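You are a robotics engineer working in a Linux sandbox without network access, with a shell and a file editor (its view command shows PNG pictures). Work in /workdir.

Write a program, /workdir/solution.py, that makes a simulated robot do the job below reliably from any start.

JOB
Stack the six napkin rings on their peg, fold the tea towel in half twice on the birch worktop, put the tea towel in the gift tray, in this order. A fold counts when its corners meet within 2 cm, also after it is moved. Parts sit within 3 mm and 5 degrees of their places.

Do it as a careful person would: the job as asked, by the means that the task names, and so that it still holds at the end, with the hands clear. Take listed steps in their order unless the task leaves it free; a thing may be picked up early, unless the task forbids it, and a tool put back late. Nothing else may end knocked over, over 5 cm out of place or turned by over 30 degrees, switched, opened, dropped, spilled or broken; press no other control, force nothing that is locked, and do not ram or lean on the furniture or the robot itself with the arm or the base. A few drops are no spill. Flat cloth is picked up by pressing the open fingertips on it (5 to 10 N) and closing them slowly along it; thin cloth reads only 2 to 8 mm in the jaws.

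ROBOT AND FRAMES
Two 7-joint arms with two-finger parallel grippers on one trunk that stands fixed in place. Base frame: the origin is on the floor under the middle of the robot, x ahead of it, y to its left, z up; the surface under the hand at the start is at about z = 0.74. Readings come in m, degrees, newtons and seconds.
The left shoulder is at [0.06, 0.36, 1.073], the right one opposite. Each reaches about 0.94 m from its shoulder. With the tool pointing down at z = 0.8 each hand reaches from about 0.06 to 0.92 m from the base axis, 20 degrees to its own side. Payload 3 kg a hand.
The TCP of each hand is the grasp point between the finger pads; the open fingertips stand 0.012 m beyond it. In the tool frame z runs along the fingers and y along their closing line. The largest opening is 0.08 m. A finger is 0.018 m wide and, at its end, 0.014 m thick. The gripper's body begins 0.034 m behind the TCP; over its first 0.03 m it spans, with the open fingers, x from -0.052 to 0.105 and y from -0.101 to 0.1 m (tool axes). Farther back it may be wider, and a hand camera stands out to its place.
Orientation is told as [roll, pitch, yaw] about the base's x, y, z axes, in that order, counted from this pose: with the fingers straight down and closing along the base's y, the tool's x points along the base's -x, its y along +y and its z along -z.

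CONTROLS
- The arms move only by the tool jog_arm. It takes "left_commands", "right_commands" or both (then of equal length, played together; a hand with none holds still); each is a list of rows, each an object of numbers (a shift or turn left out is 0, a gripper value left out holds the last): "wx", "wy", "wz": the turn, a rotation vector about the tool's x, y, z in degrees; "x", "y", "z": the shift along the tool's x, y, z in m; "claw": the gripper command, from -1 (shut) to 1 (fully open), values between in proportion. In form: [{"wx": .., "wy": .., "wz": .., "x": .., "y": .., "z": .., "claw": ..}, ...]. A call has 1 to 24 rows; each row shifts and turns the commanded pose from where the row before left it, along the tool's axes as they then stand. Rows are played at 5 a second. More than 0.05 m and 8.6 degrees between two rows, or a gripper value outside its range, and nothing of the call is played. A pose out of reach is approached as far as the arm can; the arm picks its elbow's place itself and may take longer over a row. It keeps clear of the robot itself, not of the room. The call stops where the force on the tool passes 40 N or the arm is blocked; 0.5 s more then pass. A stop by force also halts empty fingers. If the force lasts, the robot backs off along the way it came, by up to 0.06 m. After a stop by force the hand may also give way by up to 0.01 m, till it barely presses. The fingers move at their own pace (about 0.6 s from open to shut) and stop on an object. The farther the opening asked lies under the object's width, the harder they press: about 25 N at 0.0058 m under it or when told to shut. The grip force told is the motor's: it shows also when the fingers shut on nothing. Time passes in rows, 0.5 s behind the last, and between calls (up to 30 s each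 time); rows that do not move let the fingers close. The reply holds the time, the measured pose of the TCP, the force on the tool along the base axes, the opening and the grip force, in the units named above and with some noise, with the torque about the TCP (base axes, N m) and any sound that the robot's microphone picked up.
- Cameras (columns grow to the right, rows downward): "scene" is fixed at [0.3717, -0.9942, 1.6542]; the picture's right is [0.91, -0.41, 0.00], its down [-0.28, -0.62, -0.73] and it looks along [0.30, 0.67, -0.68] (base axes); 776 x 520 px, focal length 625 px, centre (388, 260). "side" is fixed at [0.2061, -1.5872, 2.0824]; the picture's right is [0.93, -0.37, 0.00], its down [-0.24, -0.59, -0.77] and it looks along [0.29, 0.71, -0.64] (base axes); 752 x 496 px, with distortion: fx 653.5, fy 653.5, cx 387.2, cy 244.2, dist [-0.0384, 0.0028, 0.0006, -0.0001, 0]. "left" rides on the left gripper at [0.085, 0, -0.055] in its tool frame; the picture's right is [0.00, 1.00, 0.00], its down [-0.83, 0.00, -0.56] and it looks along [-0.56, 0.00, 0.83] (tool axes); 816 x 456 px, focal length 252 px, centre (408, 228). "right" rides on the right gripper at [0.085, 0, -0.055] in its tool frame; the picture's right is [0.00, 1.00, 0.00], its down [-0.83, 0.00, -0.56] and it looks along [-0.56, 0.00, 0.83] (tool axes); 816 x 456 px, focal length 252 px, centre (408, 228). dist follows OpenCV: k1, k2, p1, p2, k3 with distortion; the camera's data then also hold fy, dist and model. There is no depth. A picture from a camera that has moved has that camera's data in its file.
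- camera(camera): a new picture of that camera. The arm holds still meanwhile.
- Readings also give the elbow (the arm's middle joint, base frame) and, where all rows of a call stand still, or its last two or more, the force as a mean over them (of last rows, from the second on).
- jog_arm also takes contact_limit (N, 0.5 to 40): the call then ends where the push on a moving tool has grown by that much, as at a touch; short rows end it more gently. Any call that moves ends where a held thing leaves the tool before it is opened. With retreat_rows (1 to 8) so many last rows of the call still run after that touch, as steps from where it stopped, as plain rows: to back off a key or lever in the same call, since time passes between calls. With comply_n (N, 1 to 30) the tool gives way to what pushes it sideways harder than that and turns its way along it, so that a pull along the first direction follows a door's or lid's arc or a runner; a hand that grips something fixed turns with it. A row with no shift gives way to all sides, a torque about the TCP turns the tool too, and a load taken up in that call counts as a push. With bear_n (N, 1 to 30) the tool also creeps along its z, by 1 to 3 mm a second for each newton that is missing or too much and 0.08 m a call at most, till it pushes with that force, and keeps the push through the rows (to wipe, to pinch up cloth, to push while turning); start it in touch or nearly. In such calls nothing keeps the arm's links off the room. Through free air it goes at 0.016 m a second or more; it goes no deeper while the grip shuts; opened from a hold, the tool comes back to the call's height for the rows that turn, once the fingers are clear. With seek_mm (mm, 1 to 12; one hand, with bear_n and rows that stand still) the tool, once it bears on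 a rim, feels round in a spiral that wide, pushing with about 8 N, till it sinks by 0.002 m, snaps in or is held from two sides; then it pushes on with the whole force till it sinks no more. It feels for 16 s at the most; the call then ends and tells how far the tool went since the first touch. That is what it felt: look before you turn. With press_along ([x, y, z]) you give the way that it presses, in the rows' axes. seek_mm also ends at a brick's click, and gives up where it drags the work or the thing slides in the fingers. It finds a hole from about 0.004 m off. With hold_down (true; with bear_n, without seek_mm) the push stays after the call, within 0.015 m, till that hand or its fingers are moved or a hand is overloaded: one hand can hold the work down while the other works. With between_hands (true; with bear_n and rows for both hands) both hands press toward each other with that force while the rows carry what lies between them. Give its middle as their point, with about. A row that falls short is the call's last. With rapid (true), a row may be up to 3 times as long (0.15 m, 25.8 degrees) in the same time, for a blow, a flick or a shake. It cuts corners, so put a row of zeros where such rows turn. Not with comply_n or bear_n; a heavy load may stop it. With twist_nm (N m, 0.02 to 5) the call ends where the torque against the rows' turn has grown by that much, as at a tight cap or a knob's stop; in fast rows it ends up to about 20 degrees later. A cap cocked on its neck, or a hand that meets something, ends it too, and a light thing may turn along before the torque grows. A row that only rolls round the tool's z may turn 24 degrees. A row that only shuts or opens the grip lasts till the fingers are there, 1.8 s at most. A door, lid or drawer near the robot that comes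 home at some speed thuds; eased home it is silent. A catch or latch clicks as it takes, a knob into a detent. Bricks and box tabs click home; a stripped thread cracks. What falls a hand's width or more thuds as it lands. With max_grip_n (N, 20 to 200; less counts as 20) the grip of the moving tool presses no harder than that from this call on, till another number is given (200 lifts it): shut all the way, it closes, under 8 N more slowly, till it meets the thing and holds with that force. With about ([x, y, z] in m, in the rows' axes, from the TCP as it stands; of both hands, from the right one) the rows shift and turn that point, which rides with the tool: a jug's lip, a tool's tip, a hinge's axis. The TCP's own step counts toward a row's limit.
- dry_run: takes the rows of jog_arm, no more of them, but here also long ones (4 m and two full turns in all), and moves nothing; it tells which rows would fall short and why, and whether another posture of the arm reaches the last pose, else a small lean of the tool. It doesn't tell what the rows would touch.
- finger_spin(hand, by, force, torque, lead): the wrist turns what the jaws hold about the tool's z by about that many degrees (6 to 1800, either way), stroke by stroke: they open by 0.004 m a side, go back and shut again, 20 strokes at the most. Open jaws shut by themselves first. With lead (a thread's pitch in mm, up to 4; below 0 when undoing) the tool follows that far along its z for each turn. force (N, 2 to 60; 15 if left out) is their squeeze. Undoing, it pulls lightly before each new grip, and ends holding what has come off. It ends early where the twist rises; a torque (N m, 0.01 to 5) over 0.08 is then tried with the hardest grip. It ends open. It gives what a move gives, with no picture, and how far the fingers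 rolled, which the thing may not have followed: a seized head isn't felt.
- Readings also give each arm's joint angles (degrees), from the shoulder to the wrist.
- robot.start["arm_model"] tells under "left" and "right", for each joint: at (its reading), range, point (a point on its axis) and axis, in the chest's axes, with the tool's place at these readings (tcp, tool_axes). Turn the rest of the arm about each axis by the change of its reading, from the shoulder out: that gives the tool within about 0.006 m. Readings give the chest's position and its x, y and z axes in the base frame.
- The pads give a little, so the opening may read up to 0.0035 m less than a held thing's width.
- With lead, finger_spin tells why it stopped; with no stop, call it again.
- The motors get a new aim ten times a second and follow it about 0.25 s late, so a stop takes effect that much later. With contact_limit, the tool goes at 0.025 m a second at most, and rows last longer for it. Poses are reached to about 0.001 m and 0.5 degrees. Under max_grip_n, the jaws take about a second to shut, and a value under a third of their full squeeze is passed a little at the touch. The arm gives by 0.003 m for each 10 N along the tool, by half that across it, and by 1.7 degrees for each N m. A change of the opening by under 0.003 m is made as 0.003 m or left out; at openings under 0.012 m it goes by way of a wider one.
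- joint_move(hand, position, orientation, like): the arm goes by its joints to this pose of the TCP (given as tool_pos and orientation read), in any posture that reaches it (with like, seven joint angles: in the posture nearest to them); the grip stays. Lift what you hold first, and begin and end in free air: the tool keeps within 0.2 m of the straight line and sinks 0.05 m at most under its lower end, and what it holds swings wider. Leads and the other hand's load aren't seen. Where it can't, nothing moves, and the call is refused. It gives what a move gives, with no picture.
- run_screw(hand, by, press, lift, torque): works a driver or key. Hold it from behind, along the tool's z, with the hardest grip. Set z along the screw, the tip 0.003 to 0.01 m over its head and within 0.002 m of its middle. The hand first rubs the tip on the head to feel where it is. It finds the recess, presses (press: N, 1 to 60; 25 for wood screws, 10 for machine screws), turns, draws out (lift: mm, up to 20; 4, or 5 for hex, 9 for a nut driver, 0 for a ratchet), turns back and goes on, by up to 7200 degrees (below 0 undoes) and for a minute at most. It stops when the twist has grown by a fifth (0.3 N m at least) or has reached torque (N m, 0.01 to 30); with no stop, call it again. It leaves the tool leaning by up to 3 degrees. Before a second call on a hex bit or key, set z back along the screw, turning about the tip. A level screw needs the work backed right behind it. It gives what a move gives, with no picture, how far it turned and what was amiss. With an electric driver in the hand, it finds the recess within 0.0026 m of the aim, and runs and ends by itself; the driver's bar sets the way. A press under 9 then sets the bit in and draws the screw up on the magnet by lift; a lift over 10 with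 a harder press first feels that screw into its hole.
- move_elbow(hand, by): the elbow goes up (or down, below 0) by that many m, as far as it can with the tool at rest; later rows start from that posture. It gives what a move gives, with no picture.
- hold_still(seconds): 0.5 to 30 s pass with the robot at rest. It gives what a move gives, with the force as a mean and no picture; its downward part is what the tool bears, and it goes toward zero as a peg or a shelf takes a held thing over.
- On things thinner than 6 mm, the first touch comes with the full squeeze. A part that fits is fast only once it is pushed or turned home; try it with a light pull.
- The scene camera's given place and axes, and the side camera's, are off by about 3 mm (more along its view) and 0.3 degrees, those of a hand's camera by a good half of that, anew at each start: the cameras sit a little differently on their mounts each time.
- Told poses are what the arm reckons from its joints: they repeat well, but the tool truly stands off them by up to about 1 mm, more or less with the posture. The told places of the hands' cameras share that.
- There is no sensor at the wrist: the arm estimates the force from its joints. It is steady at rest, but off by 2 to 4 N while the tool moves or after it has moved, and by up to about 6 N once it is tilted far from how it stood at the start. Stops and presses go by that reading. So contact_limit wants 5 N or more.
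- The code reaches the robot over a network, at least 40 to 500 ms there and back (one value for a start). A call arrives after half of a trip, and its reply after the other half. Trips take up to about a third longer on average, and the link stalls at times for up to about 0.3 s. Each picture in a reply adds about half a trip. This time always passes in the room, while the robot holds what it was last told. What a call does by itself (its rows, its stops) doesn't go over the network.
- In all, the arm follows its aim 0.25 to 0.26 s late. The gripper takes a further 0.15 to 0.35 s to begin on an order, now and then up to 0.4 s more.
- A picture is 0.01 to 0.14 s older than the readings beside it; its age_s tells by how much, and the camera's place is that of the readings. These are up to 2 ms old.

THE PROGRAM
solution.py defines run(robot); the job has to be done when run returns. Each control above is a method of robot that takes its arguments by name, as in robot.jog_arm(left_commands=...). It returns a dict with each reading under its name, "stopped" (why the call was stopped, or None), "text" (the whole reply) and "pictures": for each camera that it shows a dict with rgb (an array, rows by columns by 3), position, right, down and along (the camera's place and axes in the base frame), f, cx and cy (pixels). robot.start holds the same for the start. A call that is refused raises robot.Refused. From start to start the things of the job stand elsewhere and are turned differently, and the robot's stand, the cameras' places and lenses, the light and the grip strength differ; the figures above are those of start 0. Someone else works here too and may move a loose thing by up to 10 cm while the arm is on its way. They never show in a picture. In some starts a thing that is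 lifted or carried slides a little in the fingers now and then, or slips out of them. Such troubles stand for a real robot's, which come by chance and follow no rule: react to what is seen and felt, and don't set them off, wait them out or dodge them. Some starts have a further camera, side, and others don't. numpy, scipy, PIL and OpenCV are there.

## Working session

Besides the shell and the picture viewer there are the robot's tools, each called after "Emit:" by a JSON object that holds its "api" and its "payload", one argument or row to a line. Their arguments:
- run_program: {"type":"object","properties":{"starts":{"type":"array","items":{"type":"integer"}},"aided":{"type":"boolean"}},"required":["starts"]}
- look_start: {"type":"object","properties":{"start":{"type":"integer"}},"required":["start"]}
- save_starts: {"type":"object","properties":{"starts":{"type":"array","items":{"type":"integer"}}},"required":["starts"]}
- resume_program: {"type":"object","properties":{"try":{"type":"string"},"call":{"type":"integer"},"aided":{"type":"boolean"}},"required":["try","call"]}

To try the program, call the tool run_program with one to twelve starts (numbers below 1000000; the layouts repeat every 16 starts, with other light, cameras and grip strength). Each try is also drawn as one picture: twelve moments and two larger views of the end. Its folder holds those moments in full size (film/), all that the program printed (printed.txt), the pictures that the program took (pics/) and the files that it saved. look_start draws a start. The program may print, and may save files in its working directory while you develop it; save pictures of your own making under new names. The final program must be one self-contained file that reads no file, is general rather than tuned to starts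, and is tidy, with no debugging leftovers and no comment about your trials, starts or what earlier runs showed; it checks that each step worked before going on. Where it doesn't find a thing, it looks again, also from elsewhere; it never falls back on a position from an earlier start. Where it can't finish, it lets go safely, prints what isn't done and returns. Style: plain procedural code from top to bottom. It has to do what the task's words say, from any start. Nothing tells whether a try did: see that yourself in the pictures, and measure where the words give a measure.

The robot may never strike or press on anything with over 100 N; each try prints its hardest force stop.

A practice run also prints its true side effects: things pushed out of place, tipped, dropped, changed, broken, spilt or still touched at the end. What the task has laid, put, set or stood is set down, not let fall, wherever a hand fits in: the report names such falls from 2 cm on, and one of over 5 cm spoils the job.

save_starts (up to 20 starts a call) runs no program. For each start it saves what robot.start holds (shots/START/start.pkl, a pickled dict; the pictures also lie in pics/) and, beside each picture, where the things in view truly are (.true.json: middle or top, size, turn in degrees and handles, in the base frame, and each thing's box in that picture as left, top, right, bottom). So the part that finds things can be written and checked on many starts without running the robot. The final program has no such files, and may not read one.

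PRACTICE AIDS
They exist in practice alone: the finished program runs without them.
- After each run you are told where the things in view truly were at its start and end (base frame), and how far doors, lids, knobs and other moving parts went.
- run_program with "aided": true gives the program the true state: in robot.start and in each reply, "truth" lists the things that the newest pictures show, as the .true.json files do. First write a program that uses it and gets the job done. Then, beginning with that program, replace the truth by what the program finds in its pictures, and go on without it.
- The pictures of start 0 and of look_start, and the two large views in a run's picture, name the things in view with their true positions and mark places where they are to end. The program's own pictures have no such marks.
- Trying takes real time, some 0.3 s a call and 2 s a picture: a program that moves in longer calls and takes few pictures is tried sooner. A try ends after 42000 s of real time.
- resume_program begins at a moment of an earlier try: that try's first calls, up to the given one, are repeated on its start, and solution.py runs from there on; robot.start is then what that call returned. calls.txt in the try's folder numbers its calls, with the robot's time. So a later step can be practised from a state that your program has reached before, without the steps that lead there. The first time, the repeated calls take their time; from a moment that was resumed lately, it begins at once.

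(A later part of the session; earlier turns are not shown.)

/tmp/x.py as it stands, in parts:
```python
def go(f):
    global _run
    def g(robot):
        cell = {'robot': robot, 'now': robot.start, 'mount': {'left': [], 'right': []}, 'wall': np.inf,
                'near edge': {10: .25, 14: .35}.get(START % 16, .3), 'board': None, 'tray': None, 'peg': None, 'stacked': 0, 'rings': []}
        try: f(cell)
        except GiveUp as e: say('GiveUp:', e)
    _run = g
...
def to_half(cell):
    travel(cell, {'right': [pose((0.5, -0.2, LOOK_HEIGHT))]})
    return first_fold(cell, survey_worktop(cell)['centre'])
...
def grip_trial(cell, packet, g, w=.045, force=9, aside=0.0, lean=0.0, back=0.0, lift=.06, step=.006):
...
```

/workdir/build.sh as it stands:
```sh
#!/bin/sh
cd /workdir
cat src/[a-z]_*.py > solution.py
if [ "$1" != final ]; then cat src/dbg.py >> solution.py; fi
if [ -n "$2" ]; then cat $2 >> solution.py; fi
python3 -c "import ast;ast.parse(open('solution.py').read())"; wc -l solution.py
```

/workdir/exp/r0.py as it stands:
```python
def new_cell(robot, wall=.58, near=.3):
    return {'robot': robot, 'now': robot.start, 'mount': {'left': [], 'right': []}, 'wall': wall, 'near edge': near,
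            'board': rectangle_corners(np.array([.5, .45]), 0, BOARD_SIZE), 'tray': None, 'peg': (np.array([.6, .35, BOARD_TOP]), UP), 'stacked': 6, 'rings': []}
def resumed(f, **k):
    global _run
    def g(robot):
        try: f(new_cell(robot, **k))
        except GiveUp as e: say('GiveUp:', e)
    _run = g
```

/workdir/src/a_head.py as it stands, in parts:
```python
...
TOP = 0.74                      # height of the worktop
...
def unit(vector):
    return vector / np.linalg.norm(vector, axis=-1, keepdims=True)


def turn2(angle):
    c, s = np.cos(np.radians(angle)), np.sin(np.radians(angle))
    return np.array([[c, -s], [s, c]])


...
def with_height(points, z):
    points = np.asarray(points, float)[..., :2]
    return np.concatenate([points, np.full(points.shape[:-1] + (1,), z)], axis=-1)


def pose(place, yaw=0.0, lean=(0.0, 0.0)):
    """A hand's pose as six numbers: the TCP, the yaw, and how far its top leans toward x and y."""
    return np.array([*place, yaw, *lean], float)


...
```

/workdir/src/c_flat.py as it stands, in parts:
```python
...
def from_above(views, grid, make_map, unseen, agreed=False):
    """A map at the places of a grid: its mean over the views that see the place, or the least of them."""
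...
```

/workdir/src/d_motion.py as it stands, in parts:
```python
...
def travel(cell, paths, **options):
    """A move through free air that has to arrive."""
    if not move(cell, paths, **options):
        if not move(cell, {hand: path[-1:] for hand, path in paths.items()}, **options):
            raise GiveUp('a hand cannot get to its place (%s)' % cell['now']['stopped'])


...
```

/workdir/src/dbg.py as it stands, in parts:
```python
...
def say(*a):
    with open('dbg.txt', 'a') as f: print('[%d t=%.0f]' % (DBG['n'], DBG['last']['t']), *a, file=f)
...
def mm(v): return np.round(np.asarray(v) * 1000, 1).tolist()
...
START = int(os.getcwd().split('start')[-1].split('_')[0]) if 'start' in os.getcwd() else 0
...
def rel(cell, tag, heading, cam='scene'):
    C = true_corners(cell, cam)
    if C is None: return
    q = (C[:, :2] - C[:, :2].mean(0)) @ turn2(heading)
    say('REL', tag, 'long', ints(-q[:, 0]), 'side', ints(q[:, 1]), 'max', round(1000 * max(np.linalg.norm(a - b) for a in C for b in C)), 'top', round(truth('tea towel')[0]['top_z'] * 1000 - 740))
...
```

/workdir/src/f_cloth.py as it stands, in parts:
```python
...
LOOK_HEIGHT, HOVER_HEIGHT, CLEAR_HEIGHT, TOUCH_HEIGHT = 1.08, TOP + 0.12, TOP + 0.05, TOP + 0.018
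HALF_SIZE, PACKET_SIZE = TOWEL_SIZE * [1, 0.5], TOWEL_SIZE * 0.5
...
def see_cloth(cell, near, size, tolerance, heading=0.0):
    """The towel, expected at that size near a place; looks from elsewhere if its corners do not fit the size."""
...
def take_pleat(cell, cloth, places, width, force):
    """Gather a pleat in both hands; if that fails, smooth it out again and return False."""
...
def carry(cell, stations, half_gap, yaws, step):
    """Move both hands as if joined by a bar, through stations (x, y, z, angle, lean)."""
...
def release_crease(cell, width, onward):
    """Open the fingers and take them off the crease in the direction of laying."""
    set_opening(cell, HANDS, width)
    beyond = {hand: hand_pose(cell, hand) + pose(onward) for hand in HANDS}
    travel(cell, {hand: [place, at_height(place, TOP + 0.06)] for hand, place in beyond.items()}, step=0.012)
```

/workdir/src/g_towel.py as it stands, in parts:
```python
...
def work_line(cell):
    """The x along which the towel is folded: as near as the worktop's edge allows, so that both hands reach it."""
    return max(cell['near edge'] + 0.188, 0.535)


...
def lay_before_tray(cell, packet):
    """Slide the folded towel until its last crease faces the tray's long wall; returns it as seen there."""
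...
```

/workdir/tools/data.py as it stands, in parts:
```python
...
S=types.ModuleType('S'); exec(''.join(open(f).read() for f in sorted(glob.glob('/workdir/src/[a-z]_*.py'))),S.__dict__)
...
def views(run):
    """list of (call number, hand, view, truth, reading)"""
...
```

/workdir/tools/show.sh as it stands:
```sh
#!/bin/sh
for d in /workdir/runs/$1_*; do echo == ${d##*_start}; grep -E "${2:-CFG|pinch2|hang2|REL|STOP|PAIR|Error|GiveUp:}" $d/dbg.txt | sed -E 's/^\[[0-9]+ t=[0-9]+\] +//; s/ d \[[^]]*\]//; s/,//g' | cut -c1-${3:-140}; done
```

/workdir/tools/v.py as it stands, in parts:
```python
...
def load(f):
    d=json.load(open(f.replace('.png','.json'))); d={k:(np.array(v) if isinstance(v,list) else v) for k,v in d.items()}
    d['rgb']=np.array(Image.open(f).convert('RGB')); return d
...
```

```bash
cd /workdir; tools/show.sh 029 "CFG|pinch2|REL free" 130; cat > /tmp/v3.py <<'E'
import sys,glob,re
sys.path.insert(0,'tools')
from data import *
for run in sys.argv[1:]:
  try:
    L=open('runs/'+run+'/dbg.txt').read().splitlines()
    r=[l for l in L if 'REL free' in l][0]; si=np.array(eval(re.search(r'side (\[.*?\])',r).group(1))); lo=np.array(eval(re.search(r'long (\[.*?\])',r).group(1))); s=(si[0]+si[3]-si[1]-si[2])/2; dl=(lo[0]+lo[3]-lo[1]-lo[2])/2
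    log=pickle.load(open('runs/'+run+'/log.pkl','rb')); ps=[x for x in log if x[2].get('bear_n')==10]; n=ps[0][0]; pr=ps[0][3]
    Lp,Rp=np.array(pr['left_tool_pos'])[:2],np.array(pr['right_tool_pos'])[:2]
    vs=[v for v in views(run) if v[0]<=n and v[2]['position'][2]>1.05][-2:]
    u=S.unit(Lp-Rp); x=np.array([u[1],-u[0]])
    a,b=np.meshgrid(np.arange(.19,-.19,-.001),np.arange(.26,-.14,-.001),indexing='ij'); g=S.with_height(Rp+a[...,None]*x+b[...,None]*u,.743)
    cl=S.from_above([v[2] for v in vs],g,S.cloth_map,0.,agreed=True)>.55
    def mid(bb):
        col=int(round((.26-bb)*1000)); rows=[np.flatnonzero(cl[:,c]) for c in range(col-5,col+6)]; f=np.mean([190-r[0] for r in rows]); nr=np.mean([190-r[-1] for r in rows]); return '%5.1f'%(-(f+nr)/2)
    cols=np.flatnonzero(cl[180:200].mean(0)>.5); D=np.linalg.norm(Lp-Rp)
    print(run,'s %5.1f dl %5.1f'%(s,dl),'offL',mid(D),'offR',mid(0.),'hl %3d hr %3d'%(260-cols[0]-D*1000,cols[-1]-260),'w %4.1f %4.1f'%(1000*ps[1][3]['left_width'],1000*ps[1][3]['right_width']), 'zR %.1f'%(1000*pr['right_tool_pos'][2]-752))
  except Exception as e: pass
E
python3 /tmp/v3.py $(cd runs; ls -d 023* 024* 025_start586 025_start606 025_start634 025_start654 026* 027* 028* 029*) 2>/dev/null
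```

```text
== 842
CFG {'lean': 60.0 'off': -0.003 'depth': 0.156 'back': 0.0}
CFG 0
CFG (0.03 0.045 0.022 0.055 0.004 0.01 0.05)
REL free long [54 37 40 -130] side [3 -4 2 -1] max 184 top 38
== 846
CFG {'lean': 60.0 'off': -0.003 'depth': 0.156 'back': 0.0}
CFG 1
CFG (0.03 0.045 0.022 0.055 0.004 0.01 0)
REL free long [31 70 76 -176] side [30 25 16 -70] max 265 top 42
== 858
CFG {'lean': 60.0 'off': -0.003 'depth': 0.156 'back': 0.0}
CFG 2
CFG (0.022 0.035 0.022 0.055 0.004 0.01 0.045)
REL free long [84 47 64 -195] side [14 38 33 -85] max 296 top 32
== 862
CFG {'lean': 60.0 'off': -0.003 'depth': 0.156 'back': 0.0}
CFG 3
CFG (0.04 0.055 0.022 0.055 0.004 0.012 0.06)
REL free long [40 46 50 -137] side [1 0 3 -5] max 187 top 37
== 874
CFG {'lean': 60.0 'off': -0.003 'depth': 0.156 'back': 0.0}
CFG 4
CFG (0.03 0.045 0.015 0.03 0.004 0.014 0.05)
REL free long [60 49 50 -158] side [29 27 32 -88] max 248 top 30
== 878
CFG {'lean': 60.0 'off': -0.003 'depth': 0.156 'back': 0.0}
CFG 5
CFG (0.022 0.035 0.015 0.055 0.004 0.008 0)
== 890
CFG {'lean': 60.0 'off': -0.003 'depth': 0.156 'back': 0.0}
CFG 6
CFG (0.03 0.03 0.022 0.055 0.004 0.01 0.05)
REL free long [79 49 53 -182] side [22 25 28 -77] max 279 top 37
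== 894
CFG {'lean': 60.0 'off': -0.003 'depth': 0.156 'back': 0.0}
CFG 7
CFG (0.045 0.06 0.022 0.04 0.004 0.01 0.07)
REL free long [57 41 48 -147] side [41 48 43 -133] max 269 top 39
== 906
CFG {'lean': 60.0 'off': -0.003 'depth': 0.156 'back': 0.0}
CFG 8
CFG (0.07 -0.003)
pinch2 across [136 -127 -131 138] along [28 25 29 29] z [3 3 1 1] w [6.7 7.0]
REL free long [-7 -3 7 5] side [5 -7 -4 5] max 16 top 37
== 910
CFG {'lean': 60.0 'off': -0.003 'depth': 0.156 'back': 0.0}
CFG 9
CFG (0.085 -0.003)
pinch2 across [134 -127 -131 135] along [33 31 27 28] z [3 1 1 1] w [7.0 3.3]
REL free long [-13 -3 7 8] side [7 5 -2 -9] max 26 top 29
== 922
CFG {'lean': 60.0 'off': -0.003 'depth': 0.156 'back': 0.0}
CFG 10
CFG (0.06 -0.003)
pinch2 across [136 -126 -130 138] along [31 23 27 31] z [3 3 1 1] w [6.5 5.0]
REL free long [-6 -4 6 4] side [4 -5 -2 4] max 14 top 32
== 926
CFG {'lean': 60.0 'off': -0.003 'depth': 0.156 'back': 0.0}
CFG 11
CFG (0.015 -0.003)
pinch2 across [134 -129 -134 136] along [27 26 21 19] z [3 1 1 1] w [7.1 7.4]
REL free long [-3 -5 2 8] side [3 8 -4 -8] max 21 top 25
023_start398 s  -6.0 dl  -0.5 offL   1.5 offR   7.0 hl  28 hr  27 w  7.0  4.0 zR 2.5
023_start414 s   0.5 dl -20.0 offL   0.7 offR   8.4 hl  28 hr  27 w 12.5  9.0 zR 2.2
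023_start430 s -17.5 dl   0.5 offL   1.0 offR   6.7 hl  28 hr  59 w  7.4  7.0 zR 2.1
023_start446 s  -5.0 dl  -3.5 offL   2.5 offR   6.5 hl  31 hr  10 w  6.3  8.5 zR 2.6
023_start462 s  -6.0 dl -280.0 offL   0.6 offR   6.6 hl  27 hr  27 w 22.1 24.5 zR 2.4
024_start490 s -11.0 dl  -0.5 offL   1.4 offR   6.0 hl  34 hr  15 w  8.3  8.1 zR 2.3
024_start494 s -12.5 dl   1.5 offL  -3.0 offR   2.7 hl  27 hr  19 w  6.8  4.1 zR 1.9
024_start506 s   9.5 dl -30.5 offL   4.6 offR   9.6 hl  29 hr  19 w  6.7  5.9 zR 2.3
024_start510 s  12.0 dl  -6.0 offL   1.0 offR   1.1 hl  33 hr  47 w  6.8  6.2 zR 1.9
024_start522 s   4.5 dl -11.5 offL   1.7 offR  11.5 hl  28 hr  49 w 10.1 11.8 zR 2.2
024_start526 s   8.0 dl  -2.0 offL  -2.4 offR   2.5 hl 107 hr  68 w  7.2  4.6 zR 2.7
024_start538 s  -4.5 dl -19.5 offL   4.3 offR  10.0 hl  35 hr  43 w  5.3  4.2 zR 2.3
024_start542 s  12.5 dl -31.5 offL   1.7 offR   6.4 hl  28 hr  20 w  4.1  7.2 zR 2.4
024_start554 s   7.5 dl  -9.0 offL   0.1 offR   1.2 hl  29 hr  50 w  6.0  7.5 zR 3.0
024_start558 s   9.5 dl -29.5 offL   6.2 offR  10.2 hl  33 hr  15 w  7.4  7.0 zR 1.7
024_start570 s  -0.5 dl   0.0 offL  -3.1 offR   2.8 hl  28 hr  19 w  7.2  5.5 zR 2.8
024_start574 s  -5.5 dl -14.5 offL   1.5 offR  12.3 hl  28 hr  51 w 11.0  3.3 zR 1.7
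025_start586 s  13.5 dl  -0.5 offL  -1.8 offR   3.0 hl  35 hr  21 w  7.0  4.8 zR 2.3
025_start606 s -10.0 dl   0.5 offL  -1.3 offR   4.2 hl  32 hr  23 w  6.8  4.7 zR 2.5
025_start634 s   2.5 dl   0.0 offL  -1.9 offR   3.5 hl  34 hr  22 w  6.8  6.5 zR 2.4
025_start654 s  -0.5 dl   2.0 offL  -0.6 offR   4.7 hl  31 hr  24 w  7.1  3.5 zR 2.2
026_start812 s   3.5 dl  -0.5 offL  -2.4 offR   2.7 hl  35 hr  20 w  6.9 10.9 zR 2.7
027_start816 s  -0.5 dl  -2.5 offL  -2.2 offR   3.0 hl  36 hr  19 w 14.4 14.4 zR 2.3
027_start817 s  15.5 dl   2.0 offL  -2.8 offR   2.0 hl  37 hr  20 w  6.7  5.0 zR 3.1
027_start818 s   8.5 dl  -3.0 offL  -2.7 offR   1.8 hl  36 hr  18 w  6.7  7.2 zR 2.2
027_start819 s -11.0 dl  -1.5 offL  -1.8 offR   4.0 hl  37 hr  19 w  6.6  3.8 zR 2.4
027_start820 s   1.5 dl   2.5 offL  -2.1 offR   2.5 hl  37 hr  21 w  7.0  8.6 zR 2.4
027_start821 s   1.5 dl   1.5 offL  -2.4 offR   2.6 hl  36 hr  22 w  6.8  3.6 zR 2.6
027_start822 s   3.5 dl  -2.0 offL  -0.8 offR   1.2 hl  33 hr  24 w  7.2  5.0 zR 2.0
027_start823 s  15.5 dl   1.5 offL  -2.8 offR   1.7 hl  36 hr  20 w  6.9  6.3 zR 3.2
027_start827 s   8.5 dl  -2.0 offL  -2.1 offR   0.8 hl  35 hr  20 w  6.2  3.7 zR 2.0
027_start829 s -12.5 dl  -1.0 offL  -2.5 offR   2.5 hl  36 hr  16 w  6.9  8.1 zR 3.1
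027_start831 s   3.5 dl   1.0 offL  -2.6 offR   3.5 hl  38 hr  21 w  6.6  5.9 zR 2.8
029_start906 s  10.5 dl  -3.0 offL  -2.1 offR   1.5 hl  35 hr  62 w  6.7  7.0 zR 2.1
029_start910 s  -2.5 dl  -4.5 offL  -0.6 offR   3.0 hl 142 hr  82 w  7.0  3.3 zR 2.0
029_start922 s   7.5 dl  -2.0 offL  -1.9 offR   0.1 hl  37 hr  52 w  6.5  5.0 zR 2.6
029_start926 s  -4.5 dl   4.0 offL  -0.8 offR   3.9 hl  30 hr  13 w  7.1  7.4 zR 2.4
```

```bash
cd /workdir; cat src/c_flat.py; tools/show.sh 027 "PAIR" | paste - - | head -14;  tools/show.sh 029 "PAIR" | paste - - | head -14
```

```text
# ---------------------------------------------------------------- finding the flat things

WORK_AREA = (0.2, -0.75), (1.0, 0.75)
CORNER_SIGNS = np.array([[-1, -1], [1, -1], [1, 1], [-1, 1]])       # near right, then anticlockwise


def birch_map(view):
    return (np.abs(view['red']) < 0.08) & (view['pale'] < 0.13) & (view['light'] > -0.4)


def board_map(view):
    return (view['pale'] > 0.2) & (view['light'] < 0.0) & (view['red'] < 0.15)


def cloth_map(view):
    """One for the white cloth and its stripes, falling to zero for the worktop."""
    return np.clip(np.maximum(view['pale'] / 0.28, view['red'] / 0.35), 0, 1)


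def rim_map(view):
    """Where wood or card is darker than the wood or card around it, as at the tray's walls."""
    brown = (view['pale'] < 0.15) & (view['red'] < 0.2)
    closed = cv2.morphologyEx(np.where(brown, np.minimum(view['light'], 0.1), -2), cv2.MORPH_CLOSE, np.ones((41, 41), np.uint8))
    return np.clip((closed - view['light']) / 0.35, 0, 1) * brown


def from_above(views, grid, make_map, unseen, agreed=False):
    """A map at the places of a grid: its mean over the views that see the place, or the least of them."""
    values = []
    for view in views:
        pixels = project(view, grid)
        values.append(np.ma.array(sample(make_map(view).astype(np.float32), pixels), mask=~in_sight(view, pixels)))
    values = np.ma.stack(values)
    return (values.min(axis=0) if agreed else values.mean(axis=0)).filled(unseen).astype(np.float32)


def worktop_edge(views, axis):
    """The x of the worktop's near edge (axis 0) or the y of its left edge, where the wall stands (axis 1), or None."""
    grid = plane_grid((0.1, 0.0), (0.8, 0.95), 0.005, TOP)
    birch = from_above(views, grid, birch_map, np.nan)
    known, birch = ~np.isnan(birch), np.nan_to_num(birch)
    inward = (1, -1)[axis]
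    step = (np.roll(birch, -2 * inward, axis) - np.roll(birch, 2 * inward, axis)) * np.roll(known, -2, axis) * np.roll(known, 2, axis)
    profile = ndimage.uniform_filter1d(step.sum(axis=1 - axis), 4)[4:-4]
    strong = np.flatnonzero((profile == ndimage.maximum_filter1d(profile, 9)) & (profile > 0.6 * profile.max()))
    return grid[0, 0, axis] + 0.005 * (4 + strong[::inward][0]) if profile.max() > 15 else None


def match_rectangle(values, grid, size, yaws, bands, allowed=True):
    """Centre, yaw and score of the rectangle that fits a map best.

    Each band (inner margin, outer margin, weight) adds the map's mean between two outlines.
    """
    step = grid[1, 0, 0] - grid[0, 0, 0]
    half = int((np.hypot(*size) / 2 + 0.05) / step)
    offsets = np.moveaxis(np.mgrid[-half:half + 1, -half:half + 1], 0, -1) * step
    best = None, None, -np.inf
    for yaw in yaws:
        outside = (np.abs(offsets @ turn2(yaw)) - np.asarray(size) / 2).max(axis=-1)
        masks = [np.clip(0.5 + np.minimum(outside - inner, outer - outside) / step, 0, 1) for inner, outer, _ in bands]
        kernel = sum(band[2] * mask / mask.sum() for band, mask in zip(bands, masks))
        score = np.where(allowed, cv2.filter2D(values, -1, kernel, borderType=cv2.BORDER_CONSTANT), -np.inf)
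        if score.max() > best[2]:
            best = grid[np.unravel_index(score.argmax(), score.shape)][:2], float(yaw), float(score.max())
    return best


def rectangle_corners(centre, yaw, size):
    return centre + CORNER_SIGNS * size / 2 @ turn2(yaw).T


def find_board(views, peg_foot):
    """The corners of the ring board at the peg, or None."""
    grid = plane_grid(*WORK_AREA, 0.005, BOARD_TOP)
    values = from_above(views, grid, board_map, 0.0) - from_above(views, grid, birch_map, 0.0)
    centre, yaw, score = match_rectangle(values, grid, BOARD_SIZE, range(-90, 90, 5), [(-1, 0, 0.5), (0, 0.03, -0.5)],
                                         allowed=np.linalg.norm(grid - peg_foot, axis=2) < 0.22)
    return rectangle_corners(centre, yaw, BOARD_SIZE) if score > 0.25 else None


def find_tray(views):
    """Centre of the tray and the yaw of its long side, or None."""
    grid = plane_grid(*WORK_AREA, 0.004, TOP + TRAY_HEIGHT / 2)
    bands = [(-0.01, 0.006, 1.0), (-0.05, -0.02, -1.0)]
    centre, yaw, score = match_rectangle(from_above(views, grid, rim_map, 0.0), grid, TRAY_SIZE, range(-90, 90, 2), bands)
    return (centre, yaw) if score > 0.25 else None


def inside(points, corners, margin):
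    """Which points lie within a margin of a convex outline, whose corners run anticlockwise."""
    sides = unit(np.roll(corners, -1, axis=0) - corners)
    inward = sides[:, ::-1] * [-1, 1]
    return (points[..., :2] @ inward.T - (corners * inward).sum(axis=1) > -margin).all(axis=-1)


def cloth_from_above(views, grid, board, unseen):
    """The cloth map without glare, which differs between views, and without the board, which is darker."""
    on_board = inside(grid, board, 0.02) * from_above(views, grid, board_map, 0.0)
    return from_above(views, grid, cloth_map, unseen, agreed=True) * (1 - on_board)


def cloth_outline(views, board, centre, yaw, size):
    """The outline of the cloth that lies about a rectangle, as points on the worktop."""
    reach = np.hypot(*size) / 2 + 0.05
    grid = plane_grid(centre - reach, centre + reach, 0.001, TOP + 0.002)
    near = inside(grid, rectangle_corners(centre, yaw, size), 0.04)
    cloth = cloth_from_above(views, grid, board, 0.0)
    mask = ndimage.binary_fill_holes((cloth > 0.55) & near).astype(np.uint8)
    contours = cv2.findContours(cv2.morphologyEx(mask, cv2.MORPH_OPEN, np.ones((3, 3), np.uint8)),
                                cv2.RETR_EXTERNAL, cv2.CHAIN_APPROX_NONE)[0]
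    if not contours:
        return None
    columns, rows = max(contours, key=cv2.contourArea)[:, 0].T
    return grid[rows, columns, :2]


def outline_corners(points, yaw):
    """The four points of an outline that stand out farthest along the diagonals."""
    along = points @ turn2(yaw) @ CORNER_SIGNS.T
    weights = np.exp((along - along.max(axis=0)) / 0.0007)
    return weights.T @ points / weights.sum(axis=0)[:, None] + 0.001 * CORNER_SIGNS @ turn2(yaw).T


def fit_rectangle(corners, size):
    """Centre and yaw of the rectangle through four corners, or the best three, and how far it misses them."""
    model = CORNER_SIGNS * size / 2
    fits = []
    for chosen in ([0, 1, 2, 3], *map(list, itertools.combinations(range(4), 3))):
        seen, own = corners[chosen], model[chosen]
        cross = (own - own.mean(axis=0)).T @ (seen - seen.mean(axis=0))
        yaw = np.degrees(np.arctan2(cross[0, 1] - cross[1, 0], np.trace(cross)))
        centre = seen.mean(axis=0) - turn2(yaw) @ own.mean(axis=0)
        fits.append((centre, yaw, np.linalg.norm(rectangle_corners(centre, yaw, size)[chosen] - seen, axis=1).max()))
    return fits[0] if fits[0][2] < 0.004 else min(fits, key=lambda fit: fit[2])


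def find_cloth(views, board, size, heading):
    """A cloth of that size, turned within 45 degrees of a heading, or None.

    Gives its centre, yaw, outline and corners, and how far the corners miss the size.
    """
    grid = plane_grid(*WORK_AREA, 0.005, TOP + 0.002)
    values = 2 * cloth_from_above(views, grid, board, 0.5) - 1
    centre, yaw, score = match_rectangle(values, grid, size, heading + np.arange(-45, 46, 3), [(-1, 0, 0.5), (0, 0.03, -0.5)],
                                         allowed=grid[..., 0] < 0.84)
    points = cloth_outline(views, board, centre, yaw, size) if score > 0.5 else None
    if points is None:
        return None
    corners = outline_corners(points, yaw)
    fitted_centre, fitted_yaw, miss = fit_rectangle(corners, size)
    if miss < 0.012:
        centre, yaw = fitted_centre, fitted_yaw
    else:
        corners = corners if miss < 0.03 else rectangle_corners(centre, yaw, size)
    return {'centre': centre, 'yaw': yaw, 'outline': points, 'corners': corners, 'miss': miss}


def bare_share(views, corners):
    """How much of what is seen well inside a cloth's corners shows the bare worktop."""
    grid = plane_grid(corners.min(axis=0), corners.max(axis=0), 0.003, TOP + 0.002)
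    birch = from_above(views, grid, birch_map, np.nan)
    seen = inside(grid, corners, -0.02) & ~np.isnan(birch)
    bare = ndimage.binary_opening(seen & (np.nan_to_num(birch) > 0.4), np.ones((3, 3)))
    return bare.sum() / max(seen.sum(), 1)


== 816	PAIR c0-c3 [2 -3] c1-c2 [3 -5]
== 817	PAIR c0-c3 [2 -2] c1-c2 [4 -4]
== 818	PAIR c0-c3 [1 -2] c1-c2 [2 -5]
== 819	PAIR c0-c3 [0 -1] c1-c2 [3 -4]
== 820	PAIR c0-c3 [1 -1] c1-c2 [2 -5]
== 821	PAIR c0-c3 [2 -1] c1-c2 [3 -5]
== 822	PAIR c0-c3 [-3 4] c1-c2 [-3 -6]
== 823	PAIR c0-c3 [2 -3] c1-c2 [3 -4]
== 825	== 827
PAIR c0-c3 [1 -2] c1-c2 [3 -4]	== 829
PAIR c0-c3 [1 -2] c1-c2 [3 -5]	== 831
PAIR c0-c3 [0 -2] c1-c2 [2 -4]	
== 842	PAIR c0-c3 [1 -1] c1-c2 [3 -5]
== 846	PAIR c0-c3 [4 7] c1-c2 [3 8]
== 858	PAIR c0-c3 [1 -1] c1-c2 [3 -5]
== 862	PAIR c0-c3 [2 -2] c1-c2 [3 -2]
== 874	PAIR c0-c3 [1 -1] c1-c2 [3 -5]
== 878	PAIR c0-c3 [4 9] c1-c2 [3 11]
== 890	PAIR c0-c3 [1 -1] c1-c2 [2 -5]
== 894	PAIR c0-c3 [3 7] c1-c2 [3 7]
== 906	PAIR c0-c3 [1 0] c1-c2 [2 -5]
== 910	PAIR c0-c3 [4 3] c1-c2 [3 6]
== 922	PAIR c0-c3 [1 -1] c1-c2 [2 -5]
== 926	PAIR c0-c3 [2 6] c1-c2 [3 4]
```

```bash
cd /workdir; cat > exp/m0.py <<'E'
TW = {'r': 0.0, 'l': 0.0}
def abreast(middle, half_gap, angle, yaws, lean=0.0):
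    aside = with_height(turn2(angle) @ [0, half_gap], 0.0)
    k = (TW['l'], TW['r']) if TW.get('on') else (1, 1)
    return {'left': pose(middle + aside, angle + yaws[0], turn2(angle) @ [lean * k[0], 0]), 'right': pose(middle - aside, angle + yaws[1], turn2(angle) @ [lean * k[1], 0])}
def local_spots(towel, hl, hr):
    far, close = towel['corners'][2:]; o = (far + close) / 2
    Q = turn2(np.degrees(np.arctan2(*(far - close)[::-1]))); q = (towel['outline'] - o) @ Q
    band = q[abs(q[:, 0]) < .03]; yl = np.median(band[band[:, 1] > -.1, 1]) - hl; yr = np.median(band[band[:, 1] < -.1, 1]) + hr
    def mid(y):
        b = q[(abs(q[:, 1] - y) < .012) & (abs(q[:, 0]) > .12), 0]
        return (np.median(b[b > 0]) + np.median(b[b < 0])) / 2
    say('MID', mm([mid(y) for y in (-.025, -.06, -.1, -.14, -.18, -.205)]), 'yl yr', mm([yl, yr]))
    return o + Q @ [mid(yl), yl], o + Q @ [mid(yr), yr], Q[:, 0]
def ridge2(cell, near, offl, offr, hl=.03, hr=.022, leanr=0.0, leanl=0.0, w=.08):
    say('CFG2', offl, offr, hl, hr, leanr, leanl, w)
    towel = see_cloth(cell, near, HALF_SIZE, 0.012); yaws = (-90., 90.)
    L, R, d = local_spots(towel, hl, hr); L = L + offl * d; R = R + offr * d
    half_gap = np.linalg.norm(L - R) / 2; near = (L + R) / 2; angle = np.degrees(np.arctan2(*(L - R)[::-1])) - 90
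    take_pleat(cell, towel, abreast(with_height(near, TOP), half_gap, angle, yaws), w, 10)
    return lay2(cell, near, half_gap, angle, yaws, leanl, leanr)
def lay2(cell, near, half_gap, angle, yaws, leanl=0, leanr=0):
    x, y, high = work_line(cell) - 0.125, near[1], TOP + 0.185
    TW.update(on=1, l=leanl / 50, r=leanr / 50); k = 50 * bool(leanl or leanr)
    lay = [(x + onward, y, TOP + height, 0, lean) for onward, height, lean in ((0.0, 0.185, k), (0.12, 0.14, k), (0.23, 0.06, 0), (0.27, 0.025, 0))]
    carry(cell, [(*near, TOP + 0.014, angle, 0), (*near, high, angle, 0), lay[0]], half_gap, yaws, 0.014)
    cell['now'] = cell['robot'].hold_still(seconds=1.0); rel(cell, 'hang', 0)
    carry(cell, lay, half_gap, yaws, 0.016); TW['on'] = 0
    release_crease(cell, 0.035, (0.035, 0.0, 0.005)); rel(cell, 'free', 0)
    return np.array([x + 0.2, y])
def transfer(cell, near, g, **k):
    packet = see_cloth(cell, near, PACKET_SIZE, 0.04)
    travel(cell, {'left': [pose((0.55, 0.3, LOOK_HEIGHT))]})
    packet = lay_before_tray(cell, packet); rel(cell, 'before', packet['yaw'])
    grip_trial(cell, packet, g, **k)
E
cat exp/y0.py exp/r0.py exp/c0.py exp/m0.py - > /tmp/x.py <<'E'
def f(cell):
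    i = (START - 938) // 16
    C = [(-.005, -.005, 0), (-.005, .009, 0), (-.005, -.005, -50), (-.005, -.005, 0), (-.005, .009, 0), (-.005, .009, 50)][i % 6]
    near = ridge2(cell, to_half(cell), C[0], C[1], leanr=C[2])
    G = [dict(g=.030), dict(g=.030, aside=-.015), dict(g=.028, lean=7), dict(g=.030, lift=.05, back=20)][i % 4]
    transfer(cell, near, **G)
go(f)
E
./build.sh dbg /tmp/x.py; python3 -c "print([938+16*k for k in range(12)])"
```

```text
1628 solution.py
[938, 954, 970, 986, 1002, 1018, 1034, 1050, 1066, 1082, 1098, 1114]
```

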